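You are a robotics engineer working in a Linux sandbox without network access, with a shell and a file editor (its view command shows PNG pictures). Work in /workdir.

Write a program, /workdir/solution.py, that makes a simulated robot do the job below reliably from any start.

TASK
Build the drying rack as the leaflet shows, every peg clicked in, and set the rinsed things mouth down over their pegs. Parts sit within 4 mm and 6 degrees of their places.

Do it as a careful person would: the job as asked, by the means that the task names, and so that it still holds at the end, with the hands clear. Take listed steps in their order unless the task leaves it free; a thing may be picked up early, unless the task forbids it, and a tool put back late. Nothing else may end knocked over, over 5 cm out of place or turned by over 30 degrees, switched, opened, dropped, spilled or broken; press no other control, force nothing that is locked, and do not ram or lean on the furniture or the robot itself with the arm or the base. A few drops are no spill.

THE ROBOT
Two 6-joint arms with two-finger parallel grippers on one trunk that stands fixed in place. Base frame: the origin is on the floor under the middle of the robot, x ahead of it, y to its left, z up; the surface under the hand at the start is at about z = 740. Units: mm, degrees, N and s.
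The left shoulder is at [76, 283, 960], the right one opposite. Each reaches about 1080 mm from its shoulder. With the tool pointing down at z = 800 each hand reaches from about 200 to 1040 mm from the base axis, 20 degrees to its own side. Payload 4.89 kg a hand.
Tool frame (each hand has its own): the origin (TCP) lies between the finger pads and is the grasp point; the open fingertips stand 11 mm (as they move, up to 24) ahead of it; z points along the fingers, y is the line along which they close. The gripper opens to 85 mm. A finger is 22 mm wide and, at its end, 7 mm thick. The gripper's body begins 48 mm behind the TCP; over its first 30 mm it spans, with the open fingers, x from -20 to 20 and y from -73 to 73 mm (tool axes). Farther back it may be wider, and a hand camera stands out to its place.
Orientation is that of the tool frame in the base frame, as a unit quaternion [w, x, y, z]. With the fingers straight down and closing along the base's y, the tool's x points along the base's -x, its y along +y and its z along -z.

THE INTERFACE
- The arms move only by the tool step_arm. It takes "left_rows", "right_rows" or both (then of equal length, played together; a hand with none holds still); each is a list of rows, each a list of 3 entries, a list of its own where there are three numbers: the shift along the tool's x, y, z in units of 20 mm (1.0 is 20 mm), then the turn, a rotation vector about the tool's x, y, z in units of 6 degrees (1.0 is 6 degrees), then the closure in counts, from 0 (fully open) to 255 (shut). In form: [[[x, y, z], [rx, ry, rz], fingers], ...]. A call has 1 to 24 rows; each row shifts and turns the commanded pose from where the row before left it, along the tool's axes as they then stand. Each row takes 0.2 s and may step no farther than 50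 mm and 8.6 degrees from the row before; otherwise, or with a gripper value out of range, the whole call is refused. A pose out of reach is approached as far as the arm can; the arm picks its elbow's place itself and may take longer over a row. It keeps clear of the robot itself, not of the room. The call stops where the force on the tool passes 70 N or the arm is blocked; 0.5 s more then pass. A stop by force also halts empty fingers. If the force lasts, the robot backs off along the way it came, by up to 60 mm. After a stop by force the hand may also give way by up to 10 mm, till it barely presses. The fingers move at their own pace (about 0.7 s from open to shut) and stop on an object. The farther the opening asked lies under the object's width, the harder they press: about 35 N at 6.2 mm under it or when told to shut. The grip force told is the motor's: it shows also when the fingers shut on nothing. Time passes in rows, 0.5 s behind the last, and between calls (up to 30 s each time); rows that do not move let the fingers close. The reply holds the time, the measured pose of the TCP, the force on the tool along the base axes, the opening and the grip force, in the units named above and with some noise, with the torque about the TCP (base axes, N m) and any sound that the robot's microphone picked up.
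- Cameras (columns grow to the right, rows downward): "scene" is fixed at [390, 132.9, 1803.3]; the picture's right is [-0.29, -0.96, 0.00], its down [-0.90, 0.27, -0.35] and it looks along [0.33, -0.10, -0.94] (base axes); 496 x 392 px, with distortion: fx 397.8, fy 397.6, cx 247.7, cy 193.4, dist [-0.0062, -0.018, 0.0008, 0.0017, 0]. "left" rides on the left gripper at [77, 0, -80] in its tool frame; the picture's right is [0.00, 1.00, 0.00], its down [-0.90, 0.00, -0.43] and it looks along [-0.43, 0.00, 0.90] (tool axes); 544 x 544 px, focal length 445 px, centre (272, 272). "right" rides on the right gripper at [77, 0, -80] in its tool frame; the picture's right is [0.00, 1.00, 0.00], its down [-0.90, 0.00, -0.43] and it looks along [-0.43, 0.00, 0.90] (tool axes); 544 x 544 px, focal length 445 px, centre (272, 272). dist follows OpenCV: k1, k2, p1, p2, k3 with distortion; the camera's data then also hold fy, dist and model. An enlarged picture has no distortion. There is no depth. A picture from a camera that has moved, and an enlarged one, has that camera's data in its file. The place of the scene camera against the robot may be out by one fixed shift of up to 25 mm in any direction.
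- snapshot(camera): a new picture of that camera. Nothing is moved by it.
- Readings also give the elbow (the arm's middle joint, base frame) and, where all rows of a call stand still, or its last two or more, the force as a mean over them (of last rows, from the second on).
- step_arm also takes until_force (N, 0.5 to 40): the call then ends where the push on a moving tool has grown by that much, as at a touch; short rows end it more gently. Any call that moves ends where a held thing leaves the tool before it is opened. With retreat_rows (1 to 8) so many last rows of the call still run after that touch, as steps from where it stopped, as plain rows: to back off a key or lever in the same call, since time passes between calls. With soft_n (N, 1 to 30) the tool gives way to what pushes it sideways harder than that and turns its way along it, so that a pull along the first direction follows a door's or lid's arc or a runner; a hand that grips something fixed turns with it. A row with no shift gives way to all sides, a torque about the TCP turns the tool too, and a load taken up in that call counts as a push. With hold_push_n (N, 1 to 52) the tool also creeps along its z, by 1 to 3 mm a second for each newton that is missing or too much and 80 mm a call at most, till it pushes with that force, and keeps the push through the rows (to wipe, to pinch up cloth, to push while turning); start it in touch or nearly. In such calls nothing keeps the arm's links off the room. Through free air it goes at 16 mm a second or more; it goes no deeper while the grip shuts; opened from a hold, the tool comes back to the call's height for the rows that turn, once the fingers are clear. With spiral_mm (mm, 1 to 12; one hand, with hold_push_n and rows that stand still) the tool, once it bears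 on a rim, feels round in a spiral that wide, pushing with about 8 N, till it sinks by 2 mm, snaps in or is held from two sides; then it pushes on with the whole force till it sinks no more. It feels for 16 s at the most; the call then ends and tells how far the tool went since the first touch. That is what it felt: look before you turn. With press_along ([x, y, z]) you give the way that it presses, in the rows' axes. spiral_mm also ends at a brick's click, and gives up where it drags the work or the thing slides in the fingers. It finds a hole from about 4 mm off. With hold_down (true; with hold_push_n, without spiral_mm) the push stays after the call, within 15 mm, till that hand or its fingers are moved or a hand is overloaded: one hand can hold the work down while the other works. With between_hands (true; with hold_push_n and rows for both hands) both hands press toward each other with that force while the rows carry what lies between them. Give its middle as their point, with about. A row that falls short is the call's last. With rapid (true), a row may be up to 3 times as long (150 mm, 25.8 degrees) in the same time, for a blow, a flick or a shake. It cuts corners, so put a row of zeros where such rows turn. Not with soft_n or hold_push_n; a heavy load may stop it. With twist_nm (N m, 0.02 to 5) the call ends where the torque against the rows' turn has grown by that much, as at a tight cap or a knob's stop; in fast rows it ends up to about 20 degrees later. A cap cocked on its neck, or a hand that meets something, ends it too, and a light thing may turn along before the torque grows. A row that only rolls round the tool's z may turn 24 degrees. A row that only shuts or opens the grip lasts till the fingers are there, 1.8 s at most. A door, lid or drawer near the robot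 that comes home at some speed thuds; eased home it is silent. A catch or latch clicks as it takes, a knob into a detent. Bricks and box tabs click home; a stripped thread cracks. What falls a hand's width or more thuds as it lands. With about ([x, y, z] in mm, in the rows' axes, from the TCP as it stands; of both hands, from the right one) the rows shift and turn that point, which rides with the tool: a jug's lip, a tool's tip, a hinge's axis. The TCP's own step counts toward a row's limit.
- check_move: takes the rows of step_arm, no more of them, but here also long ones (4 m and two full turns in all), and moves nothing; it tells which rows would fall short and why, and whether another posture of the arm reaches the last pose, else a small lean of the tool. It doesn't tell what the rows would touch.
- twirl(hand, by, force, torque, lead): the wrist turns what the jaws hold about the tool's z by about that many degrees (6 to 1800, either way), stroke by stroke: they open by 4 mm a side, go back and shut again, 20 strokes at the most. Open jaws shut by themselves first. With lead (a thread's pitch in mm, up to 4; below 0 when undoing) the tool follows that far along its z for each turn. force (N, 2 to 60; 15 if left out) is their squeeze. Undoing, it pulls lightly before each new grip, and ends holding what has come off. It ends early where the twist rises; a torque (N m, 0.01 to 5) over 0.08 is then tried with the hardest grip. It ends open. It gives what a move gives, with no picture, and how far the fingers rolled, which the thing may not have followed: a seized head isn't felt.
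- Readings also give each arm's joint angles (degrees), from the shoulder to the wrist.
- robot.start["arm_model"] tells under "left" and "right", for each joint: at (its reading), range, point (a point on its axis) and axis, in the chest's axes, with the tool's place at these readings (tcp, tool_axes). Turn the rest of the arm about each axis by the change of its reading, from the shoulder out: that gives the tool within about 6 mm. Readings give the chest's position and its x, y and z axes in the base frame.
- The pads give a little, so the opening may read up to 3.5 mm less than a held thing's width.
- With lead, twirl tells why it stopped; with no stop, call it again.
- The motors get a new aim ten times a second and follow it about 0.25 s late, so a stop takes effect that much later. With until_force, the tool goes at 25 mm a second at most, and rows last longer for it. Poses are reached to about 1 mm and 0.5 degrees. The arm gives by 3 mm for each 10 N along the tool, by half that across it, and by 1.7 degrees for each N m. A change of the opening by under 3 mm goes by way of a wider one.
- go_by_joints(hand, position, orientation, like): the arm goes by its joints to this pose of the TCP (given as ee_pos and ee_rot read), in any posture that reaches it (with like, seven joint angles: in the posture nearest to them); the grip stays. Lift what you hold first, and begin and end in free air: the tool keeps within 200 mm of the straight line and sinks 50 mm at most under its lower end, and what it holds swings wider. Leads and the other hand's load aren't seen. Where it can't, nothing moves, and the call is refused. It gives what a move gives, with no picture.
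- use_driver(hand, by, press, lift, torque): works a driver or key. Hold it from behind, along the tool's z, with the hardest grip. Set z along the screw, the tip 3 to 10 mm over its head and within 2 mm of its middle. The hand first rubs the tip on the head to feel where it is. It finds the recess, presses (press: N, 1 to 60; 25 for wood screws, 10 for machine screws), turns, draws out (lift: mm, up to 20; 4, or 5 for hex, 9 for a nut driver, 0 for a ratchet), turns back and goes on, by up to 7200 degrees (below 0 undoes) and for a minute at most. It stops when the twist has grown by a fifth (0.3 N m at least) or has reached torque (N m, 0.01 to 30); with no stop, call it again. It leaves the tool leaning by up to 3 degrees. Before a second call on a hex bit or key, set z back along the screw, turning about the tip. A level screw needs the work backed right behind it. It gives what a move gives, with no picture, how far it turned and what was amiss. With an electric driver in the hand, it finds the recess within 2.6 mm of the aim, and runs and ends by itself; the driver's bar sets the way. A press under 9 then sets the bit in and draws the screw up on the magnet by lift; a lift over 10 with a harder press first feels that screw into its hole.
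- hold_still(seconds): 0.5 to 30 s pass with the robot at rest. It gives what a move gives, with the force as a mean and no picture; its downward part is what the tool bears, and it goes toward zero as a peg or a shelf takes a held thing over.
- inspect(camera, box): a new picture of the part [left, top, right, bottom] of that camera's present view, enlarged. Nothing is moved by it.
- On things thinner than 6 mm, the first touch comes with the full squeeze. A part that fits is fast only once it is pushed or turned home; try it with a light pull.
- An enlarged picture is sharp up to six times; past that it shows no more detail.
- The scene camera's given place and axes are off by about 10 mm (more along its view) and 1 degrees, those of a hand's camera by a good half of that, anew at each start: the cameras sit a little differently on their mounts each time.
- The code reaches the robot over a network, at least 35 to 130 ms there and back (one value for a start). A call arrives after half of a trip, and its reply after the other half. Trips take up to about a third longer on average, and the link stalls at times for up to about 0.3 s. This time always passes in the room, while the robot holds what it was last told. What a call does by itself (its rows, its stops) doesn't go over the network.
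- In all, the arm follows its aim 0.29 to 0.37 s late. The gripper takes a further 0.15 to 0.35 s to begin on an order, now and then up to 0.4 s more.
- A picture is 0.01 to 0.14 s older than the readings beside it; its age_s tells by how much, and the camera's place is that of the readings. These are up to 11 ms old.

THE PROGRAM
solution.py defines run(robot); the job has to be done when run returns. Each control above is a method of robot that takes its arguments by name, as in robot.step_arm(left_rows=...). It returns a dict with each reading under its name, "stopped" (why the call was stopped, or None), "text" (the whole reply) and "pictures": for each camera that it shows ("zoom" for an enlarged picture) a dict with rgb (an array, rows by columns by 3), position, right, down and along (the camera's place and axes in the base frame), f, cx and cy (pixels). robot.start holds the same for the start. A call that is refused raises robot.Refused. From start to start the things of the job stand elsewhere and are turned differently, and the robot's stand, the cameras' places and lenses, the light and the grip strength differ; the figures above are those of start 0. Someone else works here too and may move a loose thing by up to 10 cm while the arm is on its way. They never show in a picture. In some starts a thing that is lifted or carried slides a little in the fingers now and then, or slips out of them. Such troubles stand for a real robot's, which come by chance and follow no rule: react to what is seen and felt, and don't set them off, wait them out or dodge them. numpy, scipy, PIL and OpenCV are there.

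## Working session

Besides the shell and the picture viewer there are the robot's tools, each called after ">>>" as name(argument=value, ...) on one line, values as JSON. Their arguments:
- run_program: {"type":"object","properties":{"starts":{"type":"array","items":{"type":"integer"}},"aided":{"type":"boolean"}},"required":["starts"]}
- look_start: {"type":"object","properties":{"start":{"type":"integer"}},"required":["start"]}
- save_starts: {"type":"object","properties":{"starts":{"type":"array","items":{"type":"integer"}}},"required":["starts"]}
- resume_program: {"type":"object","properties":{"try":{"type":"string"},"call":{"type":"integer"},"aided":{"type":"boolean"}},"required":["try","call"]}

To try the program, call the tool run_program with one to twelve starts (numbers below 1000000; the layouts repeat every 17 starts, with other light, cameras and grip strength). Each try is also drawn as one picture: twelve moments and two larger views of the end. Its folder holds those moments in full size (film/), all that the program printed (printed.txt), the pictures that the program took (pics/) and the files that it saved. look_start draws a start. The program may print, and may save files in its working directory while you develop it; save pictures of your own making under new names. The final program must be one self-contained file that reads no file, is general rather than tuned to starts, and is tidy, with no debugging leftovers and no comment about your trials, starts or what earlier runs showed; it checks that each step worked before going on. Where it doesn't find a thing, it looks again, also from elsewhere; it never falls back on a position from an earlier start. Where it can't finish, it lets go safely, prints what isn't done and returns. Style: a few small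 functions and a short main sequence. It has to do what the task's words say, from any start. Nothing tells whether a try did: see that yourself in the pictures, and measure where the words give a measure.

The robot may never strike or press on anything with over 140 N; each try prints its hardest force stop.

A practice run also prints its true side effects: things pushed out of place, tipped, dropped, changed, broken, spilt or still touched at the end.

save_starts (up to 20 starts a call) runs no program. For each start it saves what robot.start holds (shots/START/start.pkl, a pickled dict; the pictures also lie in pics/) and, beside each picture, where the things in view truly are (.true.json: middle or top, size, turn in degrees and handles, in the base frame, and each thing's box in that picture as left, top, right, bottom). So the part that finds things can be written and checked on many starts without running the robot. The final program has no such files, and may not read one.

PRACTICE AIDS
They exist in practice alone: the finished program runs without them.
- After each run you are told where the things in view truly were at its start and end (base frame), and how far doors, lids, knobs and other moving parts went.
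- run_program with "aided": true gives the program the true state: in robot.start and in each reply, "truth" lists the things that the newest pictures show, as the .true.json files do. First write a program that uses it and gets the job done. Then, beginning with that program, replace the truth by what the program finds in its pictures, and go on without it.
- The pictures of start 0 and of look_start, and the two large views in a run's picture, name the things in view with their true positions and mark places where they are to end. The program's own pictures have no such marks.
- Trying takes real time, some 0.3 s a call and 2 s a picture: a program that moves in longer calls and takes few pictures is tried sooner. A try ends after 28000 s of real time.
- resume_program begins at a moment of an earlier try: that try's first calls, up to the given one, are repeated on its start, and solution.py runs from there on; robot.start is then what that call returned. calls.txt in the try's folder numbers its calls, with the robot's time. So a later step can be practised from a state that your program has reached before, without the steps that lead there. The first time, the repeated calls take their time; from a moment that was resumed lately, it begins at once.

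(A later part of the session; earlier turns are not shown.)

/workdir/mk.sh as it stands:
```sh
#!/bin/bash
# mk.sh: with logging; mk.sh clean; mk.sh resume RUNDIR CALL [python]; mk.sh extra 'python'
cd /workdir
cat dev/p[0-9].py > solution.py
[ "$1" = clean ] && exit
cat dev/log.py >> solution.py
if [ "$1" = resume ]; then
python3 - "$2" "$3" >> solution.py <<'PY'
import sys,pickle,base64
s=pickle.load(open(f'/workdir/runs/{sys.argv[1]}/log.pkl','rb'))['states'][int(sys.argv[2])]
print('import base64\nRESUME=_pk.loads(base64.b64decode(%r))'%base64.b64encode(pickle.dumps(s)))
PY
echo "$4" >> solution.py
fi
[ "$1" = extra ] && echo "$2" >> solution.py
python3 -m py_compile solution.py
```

```bash
cd /workdir; cat dev/log.py; cat dev/q.sh; cat dev/score.py
```

```text
# ================================================================ dev-only logging
import sys as _sys, pickle as _pk, time as _time, functools as _ft, traceback as _tb
np.set_printoptions(precision=1, suppress=True, linewidth=220)
LOG = dict(k=0, n=0, t=0.0, depth=0, truth=[], f=open('log.txt', 'w'), states={}, views=[], tag='')
KN = {'tall peg': TALL_PEG, 'short peg': SHORT_PEG, 'yellow funnel': FUNNEL, 'lens pot': POT, 'measuring cup': CUP, 'rinsed bottle': BOTTLE}
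KK = {k.name: k for k in KN.values()}
def L(*a):
    print(f"{LOG['n']:4d} {LOG['t']:5.0f}s " + ' ' * LOG['depth'] + ' '.join(str(x) for x in a), file=LOG['f'], flush=True)
class Spy:
    def __init__(s, robot):
        s._r, s.start, s.Refused = robot, robot.start, robot.Refused
        LOG['truth'] = robot.start.get('truth') or []
    def __getattr__(s, name):
        f = getattr(s._r, name)
        def call(**k):
            try:
                r = f(**k)
            except s.Refused as e:
                L('REFUSED', name, e); raise
            LOG['n'] += 1
            LOG['t'] = r.get('t', LOG['t'])
            if r.get('truth'): LOG['truth'] = r['truth']
            if name == 'step_arm':
                h = 'left' if 'left_rows' in k else 'right'
                o = {a: b for a, b in k.items() if 'rows' not in a and a != 'press_along'}
                extra = [l for l in r['text'].split('\n') if l and not l.startswith(('t:', 'left_', 'right_', 'chest', 'truth', 'left joints', 'right joints'))]
                if r['stopped'] or 'hold_push_n' in o or any(w in r['text'] for w in ('heard', 'out of reach')):
                    L('  >', h, o, np.array(r[h + '_ee_pos']), 'F', np.array(r[h + '_ft_force']), 'gap', r[h + '_finger_gap'], '|', ' '.join(extra)[:330])
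                elif VERBOSE:
                    L('  .', h, len(k[h + '_rows']), o, np.array(r[h + '_ee_pos']), 'F', np.array(r[h + '_ft_force']), 'gap', r[h + '_finger_gap'])
            return r
        return call
VERBOSE = True
def tr(kind, p):
    c = [t for t in LOG['truth'] if KN.get(t['name']) is kind]
    if not c: return 'no truth'
    t = min(c, key=lambda t: np.linalg.norm(np.array(t['centre']) - p))
    return f"err {p - np.array(t['centre'])} ttilt {t['tilt']}"
def tdeck(pose):
    c = [t for t in LOG['truth'] if t['name'] == 'peg deck']
    s = f"deck {pose[0]} yaw {yaw_of(pose):.1f} tilt {angle(pose[1][:, 2], Z):.1f}"
    return s + (f" | true {c[0]['centre']} {c[0]['yaw']} {c[0]['tilt']}" if c else '')
def th(t): return f"{t.kind.name} {t.pose[0]} tilt {angle(t.axis, Z):.0f} {tr(t.kind, t.pose[0])}"
def st(s):
    if not s or s.arm is None: return 'None'
    return f"{s.arm.name} w{s.worth:.0f} at {s.pose[0]} tilt {angle(s.pose[1][:, 2], -Z):.0f} gap {s.gap} cost {s.grip.cost:.0f}"
def wrap(name, before=None, after=None):
    f = globals()[name]
    @_ft.wraps(f)
    def g(*a, **k):
        L(name, before(*a, **k) if before else ''); LOG['depth'] += 1; old = LOG['tag']; LOG['tag'] = name; t0 = _time.process_time()
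        try:
            r = f(*a, **k)
        except Trouble as e:
            L('!!', name, e); raise
        finally:
            LOG['depth'] -= 1; LOG['tag'] = old
        if after: L(' =', after(r, *a, **k), f'cpu {_time.process_time() - t0:.1f}')
        return r
    globals()[name] = g
def held(arm): return f"{arm.name} held {arm.held.pose[0]} ax {arm.held.axis * 57.3} {th(Thing(arm.held.kind, chain(arm.pose, arm.held.pose)))} gap {arm.read('finger_gap')}"
def state(b):
    return dict(deck=b.deck, home=b.deck_home, fix=[b.fixtures.get(s) for s in (BAR_TRAY, PLAIN_TRAY, LEAFLET)], loose=[(t.kind.name, t.pose) for t in b.loose],
                done=[(k.name, h) for k, h in b.done], arms=[(a.gap, a.lens, a.balance) for a in b.arms], start={k: b.arms[0].robot.start[k] for k in ('chest position', 'arm_model')}, n=LOG['n'], k=LOG['k'])
def dump():
    _pk.dump(dict(states=LOG['states'], views=LOG['views']), open('log.pkl', 'wb'))
def keep(b, step, *a, **k):
    LOG['k'] += step is install
    LOG['states'][LOG['n']] = state(b); dump()
    return f"{step.__name__} {a and (a[0][0].name, a[0][1])}"
_V = View.__init__
def _init(self, picture, arm):
    _V(self, picture, arm); self.n = LOG['n']
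    LOG['views'].append(dict(n=LOG['n'], tag=LOG['tag'], hand=arm.name, lens=arm.lens, balance=arm.balance, truth=LOG['truth'], pose=arm.pose,
                             held=[a.held and (a.held.kind.name, a.held.pose, a.pose) for a in LOG['bench'].arms], pic={k: v for k, v in picture.items() if k != 'rgb'}))
View.__init__ = _init
_B = Bench.__init__
def _binit(self, robot):
    if RESUME: robot.start = {**RESUME['start'], **robot.start}
    _B(self, robot); LOG['bench'] = self
    if RESUME:
        s = RESUME; LOG['n'] = s['n']
        self.deck, self.deck_home = s['deck'], s['home']
        self.fixtures = {k: p for k, p in zip((BAR_TRAY, PLAIN_TRAY, LEAFLET), s['fix']) if p}
        self.loose = [Thing(KK[n], p) for n, p in s['loose']]; self.done = [(KK[n], h) for n, h in s['done']]
        for a, v in zip(self.arms, s['arms']): a.gap, a.lens, a.balance = v
Bench.__init__ = _binit
RESUME = None
ONLY = None
_persist = persist
def persist(bench, step, *a, **k):
    if RESUME and (step is seat_deck and bench.deck or step is survey and bench.fixtures or step is install and LOG['k'] < RESUME.get('k', len(RESUME['done']) + 1)): return
    if ONLY and step is install and JOBS.index(a[0]) not in ONLY: return
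    return _persist(bench, step, *a, **k)
wrap('persist', keep)
wrap('seat_deck'); wrap('free_hands')
wrap('calibrate', None, lambda r, arm, v: f"{arm.name} {len(v)} lens {np.round(arm.lens, 2).tolist()} {tdeck(r)}")
wrap('sight_drip_tray', None, lambda r, arm: f"{r and (r[0], round(yaw_of(r), 1))} {[(t['centre'], t['yaw']) for t in LOG['truth'] if t['name'] == 'drip tray']}")
wrap('carry_deck')
wrap('survey', None, lambda r, b: tdeck(b.deck) + ''.join(f"\n        {t.kind.name} {t.pose[0]} tilt {angle(t.axis, Z):.0f}" for t in b.loose) + ''.join(f"\n        fix {p[0]} {yaw_of(p):.0f}" for p in b.fixtures.values()))
wrap('examine', lambda b, t: f"{t.kind.name} {t.pose[0]}", lambda r, b, t: f"{th(t)} rated {t.rated(r):.2f}")
wrap('plan', None, lambda r, *a: f"{st(r[0])} -> {st(r[1])}")
wrap('pick')
wrap('take', lambda arm, t, g: th(t), lambda r, arm, *a: held(arm))
wrap('check_hold', None, lambda r, arm, *a: held(arm))
wrap('hand_over'); wrap('put_down'); wrap('set_on_rack'); wrap('press_peg', lambda arm, seat: f"seat {seat[0]}"); wrap('lower_onto_peg', lambda arm, seat: f"seat {seat[0]}"); wrap('true_up'); wrap('let_go')
wrap('follow_deck', None, lambda r, b, v: tdeck(b.deck))
wrap('verify', None, lambda r, b, t, job: th(Thing(job[0], b.goal(job))))
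_misfit = Bench.misfit
def misfit(self, t, job):
    m = _misfit(self, t, job)
    if m < 10: L('   misfit', f'{m:.2f}', t.pose[0] - self.goal(job)[0], f'{angle(t.axis, Z):.1f}')
    return m
Bench.misfit = misfit
_rated = Thing.rated
def rated(self, views):
    r = _rated(self, views)
    if LOG['tag'] in ('pick', 'check_hold', 'verify', 'examine') and _sys._getframe(1).f_code.co_name in ('pick', 'check_hold', 'verify', 'examine') or _sys._getframe(1).f_code.co_name == 'gather' and r > 0.1: L('   rated', f"{r:.2f}", th(self))
    return r
Thing.rated = rated
_run = run
def run(robot):
    try:
        _run(Spy(robot))
    except BaseException:
        L(_tb.format_exc()); raise
    finally:
        L('END'); dump()
#!/bin/bash
# q.sh RUN FROM TO [all]: log lines between two call numbers
f=/workdir/runs/$1/log.txt
awk -v a=$2 -v b=$3 '($1+0==$1 && $2 ~ /s$/){n=$1} n>=a && n<=b' $f | { [ -n "$4" ] && cat || grep -v '^ *[0-9]* *[0-9]*s *\. '; } | sed 's/the commanded pose is now the measured one//; s/stopped in row/row/; s/the force on the tool changed by as much as was asked/touch/' | cut -c1-${W:-230}
"true offsets of the racked things, from the last truth of each in a logged, aided run"
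import sys,glob,pickle,numpy as np
H={'tall peg':[(-90,44),(-30,44),(30,44),(90,44)],'rinsed bottle':[(-90,44),(-30,44),(30,44),(90,44)],'short peg':[(-80,-40),(0,-40),(80,-40)],'measuring cup':[(-80,-40)],'yellow funnel':[(0,-40)],'lens pot':[(80,-40)]}
ZZ={'tall peg':783,'rinsed bottle':804,'short peg':768,'measuring cup':781,'yellow funnel':788,'lens pot':778}
for d in sorted(glob.glob(f'/workdir/runs/{sys.argv[1]}*')):
    L=pickle.load(open(d+'/log.pkl','rb')); st=L['states'][max(L['states'])]
    if st['deck'] is None: print(d,'no deck'); continue
    yaw=np.degrees(np.arctan2(st['deck'][1][1,0],st['deck'][1][0,0])); res={}; deck=None
    for v in L['views']:
        deck=next((t for t in v['truth'] if t['name']=='peg deck'),deck)
        if deck is None: continue
        a=np.radians(yaw); R=np.array([[np.cos(a),-np.sin(a)],[np.sin(a),np.cos(a)]])
        for t in v['truth']:
            for i,h in enumerate(H.get(t['name'],[])):
                off=np.linalg.norm(np.array(t['centre'][:2])-deck['centre'][:2]-R@h)
                if off<20 and t['centre'][2]<ZZ[t['name']]+30: res[t['name'],i]=(off,t['centre'][2]-ZZ[t['name']],min(t['tilt'],180-t['tilt']))
    print(d.split('/')[-1],len(res),' '.join(f"{k[0].split()[-1][:1].upper() if 'peg' not in k[0] else k[0][0]}{o:.1f}"+(f"z{z:.0f}" if abs(z)>.5 else '')+(f"/{t:.0f}°" if t>2 else '') for k,(o,z,t) in sorted(res.items(),key=lambda kv:(list(H).index(kv[0][0]),kv[0][1]))))
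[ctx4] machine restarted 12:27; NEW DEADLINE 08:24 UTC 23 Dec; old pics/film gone
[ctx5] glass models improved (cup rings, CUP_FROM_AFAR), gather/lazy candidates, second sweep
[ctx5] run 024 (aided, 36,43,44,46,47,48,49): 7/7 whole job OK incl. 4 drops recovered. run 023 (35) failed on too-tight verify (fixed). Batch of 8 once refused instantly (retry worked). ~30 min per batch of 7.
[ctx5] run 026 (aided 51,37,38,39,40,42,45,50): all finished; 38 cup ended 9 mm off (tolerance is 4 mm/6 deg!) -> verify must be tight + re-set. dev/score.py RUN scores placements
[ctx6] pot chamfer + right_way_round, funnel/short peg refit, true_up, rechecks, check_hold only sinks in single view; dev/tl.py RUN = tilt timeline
```

```bash
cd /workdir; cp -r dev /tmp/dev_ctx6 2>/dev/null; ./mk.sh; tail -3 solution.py
```

```text
        L(_tb.format_exc()); raise
    finally:
        L('END'); dump()
```

>>> run_program(starts=[54,55,57,60,62,64,65], aided=true)

```text
start 54: the program ran to its end; ended at 1594 s after 890 calls; force stops 0; side effects: none; picture: runs/028_start54/film.png
truly, at the start (base frame, mm): drip tray middle [615.0, -88.0, 748.0], turned -90.0 degrees; peg deck middle [581.0, 288.0, 765.0], turned 88.0 degrees; rinsed bottle middle [488.0, -215.0, 780.0], turned -21.0 degrees; rinsed bottle middle [861.0, -392.0, 780.0], turned 74.0 degrees; rinsed bottle middle [737.0, -530.0, 780.0], turned -27.0 degrees; rinsed bottle middle [354.0, -288.0, 780.0], turned -116.0 degrees; measuring cup middle [650.0, -273.0, 765.0], turned -14.0 degrees; yellow funnel middle [427.0, -325.0, 768.0], turned 153.0 degrees; lens pot middle [647.0, -525.0, 758.0], turned -157.0 degrees; tall peg middle [553.0, 93.0, 783.0], turned -8.0 degrees; tall peg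 middle [836.0, 224.0, 771.0], turned 85.0 degrees; tall peg middle [767.0, 401.0, 771.0], turned 179.0 degrees; tall peg middle [516.0, 133.0, 775.0], turned 36.0 degrees; short peg middle [739.0, 158.0, 762.0], turned 31.0 degrees; short peg middle [771.0, 326.0, 760.0], turned -40.0 degrees; short peg middle [728.0, 229.0, 774.0], turned 37.0 degrees
truly, at the end (base frame, mm): drip tray middle [615.0, -88.0, 748.0], turned -90.0 degrees; peg deck middle [617.0, -89.0, 763.0], turned -90.0 degrees; rinsed bottle middle [661.0, -59.0, 804.0], turned -109.0 degrees; rinsed bottle middle [662.0, -180.0, 804.0], turned 166.0 degrees; rinsed bottle middle [662.0, -118.0, 804.0], turned -129.0 degrees; rinsed bottle middle [662.0, 2.0, 804.0], turned 166.0 degrees; measuring cup middle [578.0, -8.0, 781.0], turned 103.0 degrees; yellow funnel middle [578.0, -89.0, 788.0], turned 174.0 degrees; lens pot middle [577.0, -169.0, 778.0], turned -153.0 degrees; tall peg middle [661.0, -59.0, 783.0], turned -18.0 degrees; tall peg middle [661.0, -179.0, 783.0], turned -38.0 degrees; tall peg middle [661.0, -119.0, 783.0], turned 139.0 degrees; tall peg middle [662.0, 1.0, 783.0], turned 36.0 degrees; short peg middle [577.0, -9.0, 768.0], turned 6.0 degrees; job tray middle [635.0, -363.0, 746.0], turned -78.0 degrees; face cloth middle [558.0, -858.0, 759.0], its own corners [[604.0, -959.0, 743.0], [611.0, -822.0, 746.0], [521.0, -730.0, 743.0], [481.0, -910.0, 744.0]], 32% lying open
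Trouble: stopped in row 13 (left hand): the held thing left the tool; the commanded pose is now the measured one.
Trouble: the fingers did not close on the thing.

start 55: the program ran to its end; ended at 1275 s after 725 calls; force stops 0; side effects: none; picture: runs/028_start55/film.png
truly, at the start (base frame, mm): drip tray middle [477.0, -132.0, 748.0], turned -2.0 degrees; peg deck middle [562.0, 240.0, 765.0], turned 159.0 degrees; rinsed bottle middle [683.0, -341.0, 784.0], turned 52.0 degrees; rinsed bottle middle [740.0, -322.0, 784.0], turned -5.0 degrees; rinsed bottle middle [688.0, -493.0, 784.0], turned 1.0 degrees; rinsed bottle middle [665.0, -422.0, 784.0], turned 92.0 degrees; measuring cup middle [481.0, -290.0, 761.0], turned -74.0 degrees; yellow funnel middle [961.0, -438.0, 768.0], turned 55.0 degrees; lens pot middle [602.0, -425.0, 762.0], turned -98.0 degrees; tall peg middle [842.0, 330.0, 771.0], turned 23.0 degrees; tall peg middle [596.0, 103.0, 775.0], turned -159.0 degrees; tall peg middle [829.0, 117.0, 771.0], turned -44.0 degrees; tall peg middle [534.0, 83.0, 775.0], turned 129.0 degrees; short peg middle [893.0, 224.0, 756.0], turned -58.0 degrees; short peg middle [710.0, 350.0, 756.0], turned -43.0 degrees; short peg middle [714.0, -114.0, 756.0], turned -150.0 degrees
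truly, at the end (base frame, mm): drip tray middle [478.0, -132.0, 748.0], turned -2.0 degrees; peg deck middle [480.0, -132.0, 763.0], turned -2.0 degrees; rinsed bottle middle [452.0, -86.0, 804.0], turned 169.0 degrees; rinsed bottle middle [572.0, -91.0, 804.0], turned -107.0 degrees; rinsed bottle middle [512.0, -89.0, 804.0], turned -151.0 degrees; rinsed bottle middle [392.0, -85.0, 804.0], turned 87.0 degrees; measuring cup middle [398.0, -171.0, 781.0], turned -74.0 degrees; yellow funnel middle [479.0, -174.0, 788.0], turned -35.0 degrees; lens pot middle [559.0, -176.0, 778.0], turned -53.0 degrees; tall peg middle [571.0, -91.0, 783.0], turned 5.0 degrees; tall peg middle [451.0, -87.0, 783.0], turned -180.0 degrees; tall peg middle [511.0, -89.0, 783.0], turned -3.0 degrees; tall peg middle [391.0, -85.0, 783.0], turned 109.0 degrees; short peg middle [399.0, -170.0, 768.0], turned -106.0 degrees; job tray middle [685.0, -413.0, 746.0], turned -78.0 degrees

start 57: the program ran to its end; ended at 1316 s after 755 calls; force stops 0; side effects: none; picture: runs/028_start57/film.png
truly, at the start (base frame, mm): drip tray middle [615.0, -38.0, 748.0], turned -90.0 degrees; peg deck middle [586.0, 321.0, 764.0], turned -76.0 degrees; rinsed bottle middle [560.0, -409.0, 784.0], turned 172.0 degrees; rinsed bottle middle [817.0, -387.0, 780.0], turned -42.0 degrees; rinsed bottle middle [539.0, -289.0, 784.0], turned -134.0 degrees; rinsed bottle middle [739.0, -303.0, 784.0], turned -148.0 degrees; measuring cup middle [631.0, -305.0, 765.0], turned 117.0 degrees; yellow funnel middle [464.0, -393.0, 768.0], turned 65.0 degrees; lens pot middle [411.0, -277.0, 758.0], turned -55.0 degrees; tall peg middle [797.0, 224.0, 771.0], turned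 -160.0 degrees; tall peg middle [531.0, 179.0, 753.0], turned 64.0 degrees; tall peg middle [789.0, 428.0, 771.0], turned -26.0 degrees; tall peg middle [837.0, 276.0, 771.0], turned 112.0 degrees; short peg middle [786.0, 388.0, 756.0], turned 65.0 degrees; short peg middle [781.0, 311.0, 756.0], turned -65.0 degrees; short peg middle [461.0, 67.0, 756.0], turned 62.0 degrees
truly, at the end (base frame, mm): drip tray middle [616.0, -39.0, 748.0], turned -90.0 degrees; peg deck middle [614.0, -40.0, 763.0], turned -90.0 degrees; rinsed bottle middle [658.0, -10.0, 804.0], turned 37.0 degrees; rinsed bottle middle [659.0, -131.0, 804.0], turned -108.0 degrees; rinsed bottle middle [658.0, 49.0, 804.0], turned 23.0 degrees; rinsed bottle middle [658.0, -72.0, 804.0], turned 8.0 degrees; measuring cup middle [574.0, 39.0, 781.0], turned 133.0 degrees; yellow funnel middle [575.0, -41.0, 788.0], turned 106.0 degrees; lens pot middle [573.0, -120.0, 778.0], turned 116.0 degrees; tall peg middle [658.0, -10.0, 783.0], turned 169.0 degrees; tall peg middle [658.0, -130.0, 783.0], turned -137.0 degrees; tall peg middle [658.0, 50.0, 783.0], turned -57.0 degrees; tall peg middle [658.0, -70.0, 783.0], turned 82.0 degrees; short peg middle [574.0, -120.0, 768.0], turned 14.0 degrees; short peg middle [574.0, -41.0, 768.0], turned -95.0 degrees; short peg middle [574.0, 40.0, 768.0], turned 72.0 degrees

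start 60: the program ran to its end; ended at 1393 s after 742 calls; force stops 0; side effects: none; picture: runs/028_start60/film.png
truly, at the start (base frame, mm): drip tray middle [665.0, -38.0, 748.0], turned -90.0 degrees; peg deck middle [569.0, 295.0, 765.0], turned -27.0 degrees; rinsed bottle middle [446.0, -298.0, 780.0], turned 168.0 degrees; rinsed bottle middle [722.0, -269.0, 784.0], turned 6.0 degrees; rinsed bottle middle [645.0, -345.0, 784.0], turned -172.0 degrees; rinsed bottle middle [893.0, -351.0, 780.0], turned 174.0 degrees; measuring cup middle [677.0, -496.0, 761.0], turned -56.0 degrees; yellow funnel middle [491.0, -217.0, 768.0], turned 168.0 degrees; lens pot middle [451.0, -35.0, 758.0], turned -42.0 degrees; tall peg middle [789.0, 231.0, 764.0], turned -103.0 degrees; tall peg middle [874.0, 343.0, 771.0], turned 129.0 degrees; tall peg middle [497.0, 36.0, 771.0], turned 63.0 degrees; tall peg middle [556.0, 26.0, 771.0], turned 122.0 degrees; short peg middle [783.0, 370.0, 751.0], turned 175.0 degrees; short peg middle [771.0, 465.0, 756.0], turned 54.0 degrees; short peg middle [769.0, -85.0, 756.0], turned 37.0 degrees
truly, at the end (base frame, mm): drip tray middle [665.0, -38.0, 748.0], turned -90.0 degrees; peg deck middle [664.0, -38.0, 763.0], turned -90.0 degrees; rinsed bottle middle [708.0, 52.0, 804.0], turned -97.0 degrees; rinsed bottle middle [708.0, -69.0, 804.0], turned -146.0 degrees; rinsed bottle middle [707.0, -9.0, 804.0], turned 22.0 degrees; rinsed bottle middle [708.0, -129.0, 804.0], turned 87.0 degrees; measuring cup middle [625.0, 42.0, 781.0], turned -75.0 degrees; yellow funnel middle [625.0, -38.0, 788.0], turned 177.0 degrees; lens pot middle [623.0, -118.0, 778.0], turned 111.0 degrees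; tall peg middle [708.0, -128.0, 783.0], turned -42.0 degrees; tall peg middle [708.0, -68.0, 783.0], turned 99.0 degrees; tall peg middle [708.0, 52.0, 783.0], turned 73.0 degrees; tall peg middle [708.0, -9.0, 783.0], turned 131.0 degrees; short peg middle [624.0, -38.0, 768.0], turned 14.0 degrees; short peg middle [624.0, 42.0, 768.0], turned 57.0 degrees; face cloth middle [608.0, -808.0, 759.0], its own corners [[654.0, -908.0, 743.0], [661.0, -772.0, 746.0], [571.0, -680.0, 743.0], [532.0, -860.0, 744.0]], 32% lying open

start 62: the program ran to its end; ended at 1378 s after 759 calls; force stops 0; side effects: none; picture: runs/028_start62/film.png
truly, at the start (base frame, mm): drip tray middle [715.0, -38.0, 748.0], turned -90.0 degrees; peg deck middle [674.0, 322.0, 767.0], turned 93.0 degrees; rinsed bottle middle [590.0, -106.0, 780.0], turned -19.0 degrees; rinsed bottle middle [971.0, -351.0, 780.0], turned -131.0 degrees; rinsed bottle middle [787.0, -519.0, 780.0], turned -23.0 degrees; rinsed bottle middle [496.0, -453.0, 780.0], turned 133.0 degrees; measuring cup middle [561.0, -264.0, 761.0], turned 15.0 degrees; yellow funnel middle [582.0, 2.0, 768.0], turned -147.0 degrees; lens pot middle [846.0, -331.0, 762.0], turned -59.0 degrees; tall peg middle [946.0, 216.0, 771.0], turned -60.0 degrees; tall peg middle [837.0, 447.0, 749.0], turned 174.0 degrees; tall peg middle [914.0, 274.0, 749.0], turned 73.0 degrees; tall peg middle [828.0, -120.0, 771.0], turned 125.0 degrees; short peg middle [947.0, 313.0, 756.0], turned 1.0 degrees; short peg middle [891.0, 213.0, 756.0], turned -162.0 degrees; short peg middle [910.0, 400.0, 756.0], turned -154.0 degrees
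truly, at the end (base frame, mm): drip tray middle [716.0, -38.0, 748.0], turned -90.0 degrees; peg deck middle [716.0, -39.0, 763.0], turned -90.0 degrees; rinsed bottle middle [760.0, -9.0, 804.0], turned -102.0 degrees; rinsed bottle middle [762.0, -129.0, 804.0], turned 161.0 degrees; rinsed bottle middle [762.0, -69.0, 804.0], turned -136.0 degrees; rinsed bottle middle [760.0, 52.0, 804.0], turned 98.0 degrees; measuring cup middle [676.0, 41.0, 781.0], turned -125.0 degrees; yellow funnel middle [676.0, -38.0, 788.0], turned -158.0 degrees; lens pot middle [677.0, -118.0, 778.0], turned -62.0 degrees; tall peg middle [760.0, -9.0, 783.0], turned -29.0 degrees; tall peg middle [761.0, -69.0, 783.0], turned -148.0 degrees; tall peg middle [761.0, -129.0, 783.0], turned -69.0 degrees; tall peg middle [760.0, 51.0, 783.0], turned 135.0 degrees; short peg middle [676.0, 41.0, 768.0], turned -172.0 degrees

start 64: the program ran to its end; ended at 1548 s after 881 calls; force stops 0; side effects: none; picture: runs/028_start64/film.png
truly, at the start (base frame, mm): drip tray middle [615.0, 12.0, 748.0], turned -90.0 degrees; peg deck middle [503.0, 337.0, 765.0], turned -14.0 degrees; rinsed bottle middle [395.0, -133.0, 780.0], turned 16.0 degrees; rinsed bottle middle [730.0, -470.0, 780.0], turned 177.0 degrees; rinsed bottle middle [517.0, -115.0, 757.0], turned 9.0 degrees; rinsed bottle middle [467.0, -302.0, 780.0], turned -14.0 degrees; measuring cup middle [640.0, -253.0, 765.0], turned -106.0 degrees; yellow funnel middle [840.0, -247.0, 768.0], turned -89.0 degrees; lens pot middle [727.0, -262.0, 762.0], turned -61.0 degrees; tall peg middle [826.0, 301.0, 771.0], turned -79.0 degrees; tall peg middle [750.0, 506.0, 771.0], turned 58.0 degrees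; tall peg middle [814.0, 440.0, 771.0], turned -37.0 degrees; tall peg middle [738.0, 330.0, 764.0], turned -102.0 degrees; short peg middle [791.0, 275.0, 747.0], turned -97.0 degrees; short peg middle [508.0, 124.0, 756.0], turned -146.0 degrees; short peg middle [839.0, 369.0, 756.0], turned -180.0 degrees
truly, at the end (base frame, mm): drip tray middle [616.0, 12.0, 748.0], turned -90.0 degrees; peg deck middle [616.0, 13.0, 763.0], turned -90.0 degrees; rinsed bottle middle [660.0, 104.0, 804.0], turned 54.0 degrees; rinsed bottle middle [660.0, -18.0, 804.0], turned 23.0 degrees; rinsed bottle middle [659.0, -78.0, 804.0], turned -29.0 degrees; rinsed bottle middle [661.0, 42.0, 804.0], turned 106.0 degrees; measuring cup middle [576.0, 93.0, 781.0], turned -5.0 degrees; yellow funnel middle [576.0, 13.0, 788.0], turned -99.0 degrees; lens pot middle [575.0, -67.0, 778.0], turned -49.0 degrees; tall peg middle [660.0, -17.0, 783.0], turned -99.0 degrees; tall peg middle [661.0, 103.0, 783.0], turned 18.0 degrees; tall peg middle [660.0, 43.0, 783.0], turned -67.0 degrees; tall peg middle [660.0, -77.0, 783.0], turned -153.0 degrees; short peg middle [577.0, 93.0, 768.0], turned -156.0 degrees; face cloth middle [558.0, -758.0, 759.0], its own corners [[604.0, -859.0, 743.0], [611.0, -722.0, 746.0], [521.0, -630.0, 743.0], [481.0, -810.0, 744.0]], 32% lying open; job tray middle [636.0, 317.0, 749.0], turned -102.0 degrees
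Trouble: the fingers did not close on the thing.

start 65: the program ran to its end; ended at 1539 s after 869 calls; force stops 0; side effects: none; picture: runs/028_start65/film.png
truly, at the start (base frame, mm): drip tray middle [567.0, -151.0, 748.0], turned 11.0 degrees; peg deck middle [642.0, 177.0, 763.0], turned -103.0 degrees; rinsed bottle middle [604.0, -395.0, 784.0], turned -95.0 degrees; rinsed bottle middle [728.0, -398.0, 784.0], turned -171.0 degrees; rinsed bottle middle [918.0, -392.0, 780.0], turned -12.0 degrees; rinsed bottle middle [470.0, -441.0, 780.0], turned 164.0 degrees; measuring cup middle [684.0, -319.0, 765.0], turned 17.0 degrees; yellow funnel middle [674.0, -594.0, 768.0], turned -20.0 degrees; lens pot middle [377.0, -181.0, 758.0], turned -3.0 degrees; tall peg middle [697.0, 4.0, 771.0], turned -172.0 degrees; tall peg middle [818.0, 313.0, 771.0], turned 135.0 degrees; tall peg middle [851.0, 119.0, 749.0], turned 108.0 degrees; tall peg middle [883.0, 149.0, 771.0], turned 102.0 degrees; short peg middle [872.0, 261.0, 747.0], turned 76.0 degrees; short peg middle [824.0, 234.0, 760.0], turned 128.0 degrees; short peg middle [852.0, 93.0, 747.0], turned 164.0 degrees
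truly, at the end (base frame, mm): drip tray middle [568.0, -151.0, 748.0], turned 11.0 degrees; peg deck middle [570.0, -152.0, 763.0], turned 10.0 degrees; rinsed bottle middle [533.0, -113.0, 804.0], turned -35.0 degrees; rinsed bottle middle [593.0, -103.0, 804.0], turned 41.0 degrees; rinsed bottle middle [652.0, -92.0, 804.0], turned 162.0 degrees; rinsed bottle middle [474.0, -126.0, 804.0], turned 46.0 degrees; measuring cup middle [499.0, -206.0, 781.0], turned -157.0 degrees; yellow funnel middle [578.0, -192.0, 788.0], turned 20.0 degrees; lens pot middle [656.0, -177.0, 778.0], turned 4.0 degrees; tall peg middle [474.0, -125.0, 783.0], turned -173.0 degrees; tall peg middle [533.0, -114.0, 783.0], turned 94.0 degrees; tall peg middle [651.0, -92.0, 783.0], turned -177.0 degrees; tall peg middle [592.0, -103.0, 783.0], turned 113.0 degrees; short peg middle [577.0, -191.0, 768.0], turned -114.0 degrees; short peg middle [499.0, -206.0, 768.0], turned 76.0 degrees; short peg middle [656.0, -177.0, 768.0], turned 65.0 degrees
Trouble: stopped in row 5 (left hand): the held thing left the tool; the commanded pose is now the measured one.
```

```bash
cd /workdir; python3 dev/score.py 028; grep -n "!!" runs/028_*/log.txt | cut -c1-220; grep -c true_up runs/028_*/log.txt
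```

```text
028_start54 14 t1.2 t0.1 t0.1 t0.2 B1.5 B0.1 B1.3 B1.4 s0.2 s1.0 s0.9 C1.6 F1.0 P0.2
028_start55 14 t0.5 t0.5 t0.4 t0.4 B0.5 B1.2 B0.6 B0.6 s0.7 s0.7 s0.7 C1.8 F2.0 P1.4
028_start57 14 t0.1 t0.1 t0.1 t0.1 B0.9 B0.1 B1.9 B1.5 s0.1 s1.1 s0.1 C1.1 F1.5 P0.9
028_start60 14 t0.8 t0.7 t0.4 t0.8 B0.8 B1.4 B0.7 B1.0 s0.7 s0.3 s0.7 C0.5 F1.0 P0.5
028_start62 14 t0.1 t0.0 t1.0 t0.9 B1.0 B0.0 B2.0 B1.9 s0.1 s0.0 s1.0 C0.1 F1.0 P1.4
028_start64 14 t0.6 t0.2 t0.2 t0.4 B1.2 B1.2 B0.8 B1.0 s0.7 s0.2 s0.4 C0.4 F0.2 P0.7
028_start65 14 t0.5 t0.5 t0.5 t0.6 B1.1 B1.2 B1.5 B1.5 s0.5 s0.4 s0.1 C0.5 F1.0 P0.1
runs/028_start54/log.txt:272: 211   367s   !! set_on_rack stopped in row 13 (left hand): the held thing left the tool; the commanded pose is now the measured one
runs/028_start54/log.txt:998: 720  1305s    !! take the fingers did not close on the thing
runs/028_start54/log.txt:999: 720  1305s   !! pick the fingers did not close on the thing
runs/028_start55/log.txt:734: 533   945s    !! follow_deck the rack is not where it was
runs/028_start55/log.txt:989: 704  1237s    !! follow_deck the rack is not where it was
runs/028_start64/log.txt:1010: 720  1286s    !! take the fingers did not close on the thing
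runs/028_start64/log.txt:1011: 720  1286s   !! pick the fingers did not close on the thing
runs/028_start65/log.txt:501: 364   657s   !! put_down stopped in row 5 (left hand): the held thing left the tool; the commanded pose is now the measured one
runs/028_start65/log.txt:938: 688  1231s    !! follow_deck the rack is not where it was
runs/028_start65/log.txt:1182: 848  1504s    !! follow_deck the rack is not where it was
runs/028_start54/log.txt:0
runs/028_start55/log.txt:0
runs/028_start57/log.txt:0
runs/028_start60/log.txt:0
runs/028_start62/log.txt:0
runs/028_start64/log.txt:1
runs/028_start65/log.txt:0
```

```bash
cd /workdir; for r in runs/028_*; do echo $r; awk '/carry_deck/{f=1} /calibrate/{if(f){f=0}} f' $r/log.txt | grep -n -E "^ *[0-9]+ +[0-9]+s +(>|let_go)" | cut -c1-200 | head -8; done
```

```text
runs/028_start54
21:  42    68s      > left {'until_force': 5} [621.4 -87.9 788.9] F [-0.5  0.2  0.7] gap 7.8 | stopped in row 1 (left hand): the force on the tool changed by as much as was asked; the commanded pose n
22:  42    68s    let_go 
runs/028_start55
16:  37    64s      > left {'until_force': 5} [ 477.9 -126.   787.9] F [-0.2 -0.3 -0.8] gap 8.3 | stopped in row 1 (left hand): the force on the tool changed by as much as was asked; the commanded pos
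17:  37    64s    let_go 
runs/028_start57
21:  42    68s      > left {'until_force': 5} [620.  -38.8 788.7] F [ 0.2 -0.5 -2. ] gap 7.8 | stopped in row 1 (left hand): the force on the tool changed by as much as was asked; the commanded pose n
22:  42    68s    let_go 
runs/028_start60
20:  41    70s      > left {'until_force': 5} [669.8 -37.6 788.7] F [-0.2  0.4 -1.6] gap 8.2 | stopped in row 1 (left hand): the force on the tool changed by as much as was asked; the commanded pose n
21:  41    70s    let_go 
runs/028_start62
21:  42    73s      > left {'until_force': 5} [720.6 -37.9 789.9] F [ 0.1  0.9 -1.6] gap 8.0 | stopped in row 1 (left hand): the force on the tool changed by as much as was asked; the commanded pose n
22:  42    73s    let_go 
runs/028_start64
19:  40    68s      > left {'until_force': 5} [621.8  12.9 787.6] F [ 0.4  0.5 -1.4] gap 7.8 | stopped in row 1 (left hand): the force on the tool changed by as much as was asked; the commanded pose n
20:  40    68s    let_go 
runs/028_start65
20:  41    66s      > left {'until_force': 5} [ 567.4 -145.7  789.3] F [-0.8 -0.5 -2.1] gap 7.9 | stopped in row 1 (left hand): the force on the tool changed by as much as was asked; the commanded pos
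21:  41    66s    let_go 
```

View /workdir/runs/028_start54/film.png

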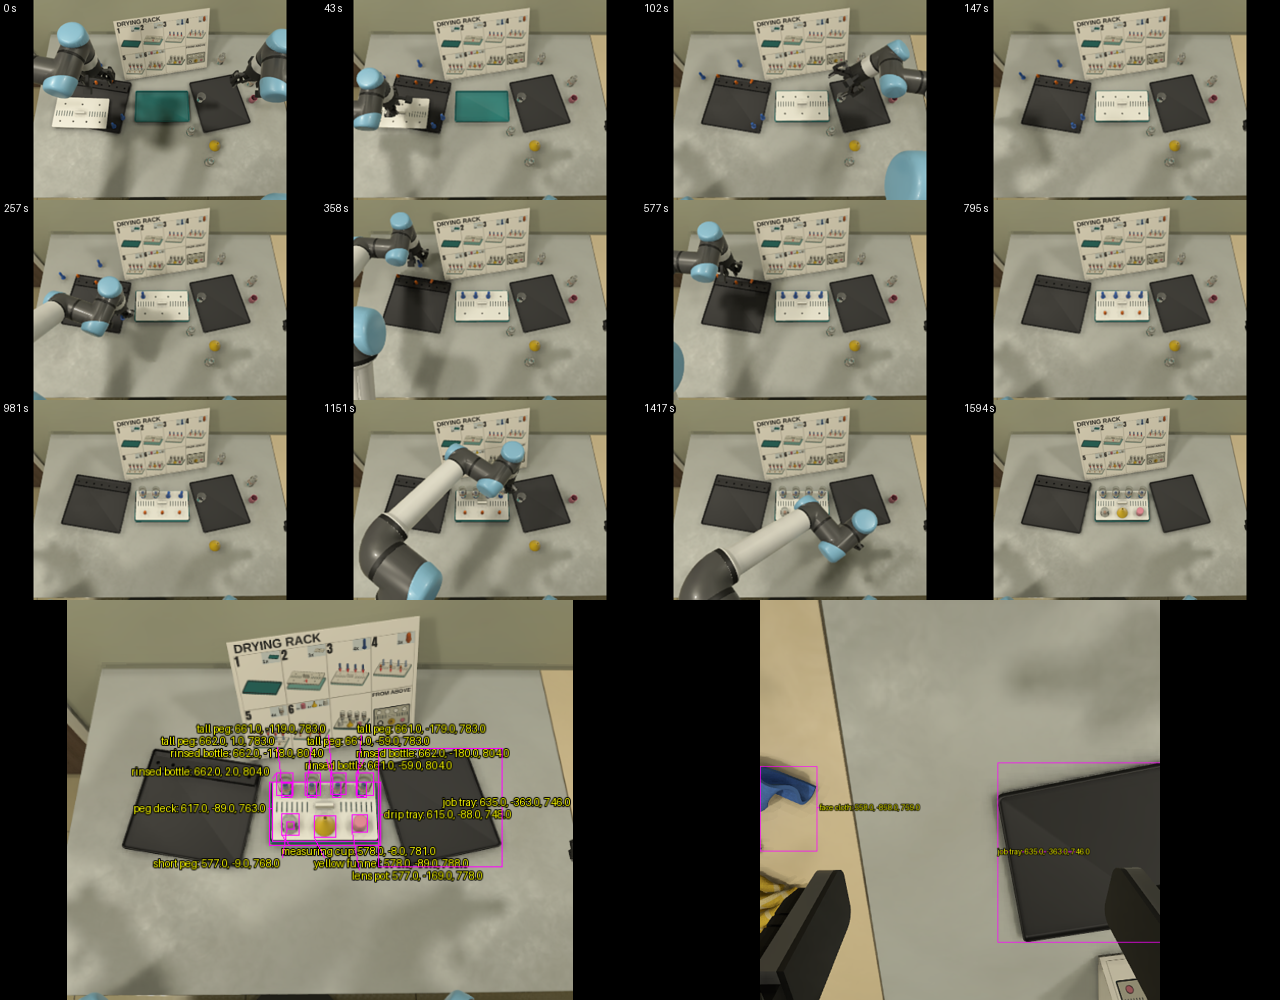

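```bash
cd /workdir; W=210 dev/q.sh 028_start54 196 262; echo; grep -n true_up runs/028_start64/log.txt
```

```text
 197   335s   follow_deck 
 197   335s    = deck [616.1 -88.3 760. ] yaw -89.7 tilt 0.0 | true [616.0, -88.0, 763.0] -90.0 0 cpu 0.1
 197   335s      rated 0.77 tall peg [ 660.6 -118.1  783.8] tilt 0 err [ 0.6 -0.1  0.8] ttilt 1
 197   335s      misfit 0.21 [0.4 0.  0.8] 0.0
 197   335s   = tall peg [ 660.2 -118.1  783. ] tilt 0 err [ 0.2 -0.1  0. ] ttilt 1 cpu 0.7
 197   335s persist install ('tall peg', 3)
 197   335s  examine tall peg [836.7 224.4 771.5]
 201   346s      rated 0.92 tall peg [836.4 224.2 771.8] tilt 0 err [0.4 0.2 0.8] ttilt 0
 201   346s   = tall peg [836.4 224.2 771.8] tilt 0 err [0.4 0.2 0.8] ttilt 0 rated 0.92 cpu 1.2
 201   346s  plan 
 201   346s   = left w18 at [836.4 224.2 804. ] tilt 0 gap 30.5 cost 0 -> left w16 at [ 660.5 -178.1  815.2] tilt 0 gap 30.5 cost 0 cpu 0.5
 201   346s  pick 
 203   353s      rated 0.71 tall peg [836.8 224.2 770.8] tilt 0 err [ 0.8  0.2 -0.2] ttilt 0
 203   353s   take tall peg [836.4 224.2 771.8] tilt 0 err [0.4 0.2 0.8] ttilt 0
 209   362s    = left held [-0.7 -0.  31.6] ax [  0.    0.  -57.3] tall peg [836.4 224.5 771.9] tilt 0 err [0.4 0.5 0.9] ttilt 1 gap 12.3 cpu 0.0
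 210   364s  set_on_rack 
 211   367s     > left {} [ 665.1 -162.2  941.5] F [ 0.3 -1.  -0.2] gap 3.1 | heard: thud row 13 (left hand): the held thing left the tool; 
 211   367s   !! set_on_rack row 13 (left hand): the held thing left the tool; 
 211   367s  free_hands 
 211   367s   let_go 
 215   376s  survey 

1140: 835  1472s   true_up 
```

```bash
cd /workdir; W=210 dev/q.sh 028_start65 345 420
```

```text
 345   616s  verify 
 350   622s   follow_deck 
 350   622s    = deck [ 568.3 -152.8  760. ] yaw 10.7 tilt 0.0 | true [569.0, -152.0, 763.0] 11.0 0 cpu 0.1
 350   622s      rated 0.88 short peg [ 575.9 -191.8  767.7] tilt 0 err [-0.1  0.2 -0.3] ttilt 0
 350   622s      misfit 0.10 [ 0.1  0.3 -0.3] 0.0
 350   622s   = short peg [ 575.8 -192.1  768. ] tilt 0 err [-0.2 -0.1  0. ] ttilt 0 cpu 0.7
 350   622s persist install ('short peg', 6)
 350   622s  examine short peg [852.1  92.1 748.9]
 355   635s      rated 1.04 short peg [852.5  91.9 747.9] tilt 95 err [ 0.5 -1.1  0.9] ttilt 95
 355   635s   = short peg [852.5  91.9 747.9] tilt 95 err [ 0.5 -1.1  0.9] ttilt 95 rated 1.04 cpu 1.1
 355   635s  plan 
 355   635s   = left w2 at [856.8 111.1 768. ] tilt 20 gap 32 cost 6 -> None cpu 5.5
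 355   635s  pick 
 357   645s      rated 0.61 short peg [851.9  90.8 746.9] tilt 95 err [-0.1 -2.2 -0.1] ttilt 95
 357   645s   take short peg [852.4  92.  748.1] tilt 95 err [ 0.4 -1.   1.1] ttilt 95
 362   654s    = left held [-11.3  -0.   25.3] ax [ 55.3   0.  -14.8] short peg [852.7  91.9 748.3] tilt 95 err [ 0.7 -0.1  1.3] ttilt 95 gap 11.9 cpu 0.0
 363   655s  put_down 
 364   657s     > left {} [846.1 111.8 886.2] F [ 0.7  1.  -0.6] gap 2.5 | heard: thud row 5 (left hand): the held thing left the tool; 
 364   657s   !! put_down row 5 (left hand): the held thing left the tool; 
 364   657s  free_hands 
 364   657s   let_go 
 368   666s  survey 
 417   716s      rated 0.97 short peg [854.7 105.  748.4] tilt 95 err [ 0.7 -1.   1.4] ttilt 95
 417   716s      rated 0.91 funnel [ 674.  -594.6  767.1] tilt 0 err [-0.  -0.6 -0.9] ttilt 0
 417   716s      rated 0.75 pot [ 377.3 -182.2  759.5] tilt 180 err [ 0.3 -1.2  1.5] ttilt 0
 417   716s      rated 0.76 bottle [ 603.5 -395.9  785.3] tilt 180 err [-124.5    2.1    1.3] ttilt 0
 417   716s      rated 0.74 bottle [ 728.2 -398.8  784.2] tilt 180 err [ 0.2 -0.8  0.2] ttilt 0
 417   716s      rated 0.60 bottle [ 469.6 -442.1  779.6] tilt 180 err [-258.4  -44.1   -4.4] ttilt 0
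 417   716s      rated 0.47 bottle [ 919.  -392.7  779.5] tilt 180 err [ 1.  -0.7 -0.5] ttilt 0
 417   716s      rated 0.82 cup [ 684.3 -319.3  765.5] tilt 180 no truth
 417   716s   = deck [ 569.1 -153.4  760. ] yaw 10.7 tilt 0.0 | true [569.0, -152.0, 763.0] 11.0 0
        short peg [854.7 105.  748.4] tilt 95
        funnel [ 674.  -594.6  767.1] tilt 0
        pot [ 377.3 -182.2  759.5] tilt 180
        bottle [ 603.5 -395.9  785.3] tilt 180
        bottle [ 728.2 -398.8  784.2] tilt 180
        bottle [ 469.6 -442.1  779.6] tilt 180
        bottle [ 919.  -392.7  779.5] tilt 180
        cup [ 684.3 -319.3  765.5] tilt 180
        fix [686.6 166.2 740. ] -103
        fix [ 682.7 -410.4  740. ] 100
        fix [ 809.7 -138.7  740. ] -90 cpu 37.9
 417   716s  examine short peg [854.7 105.  748.4]
```

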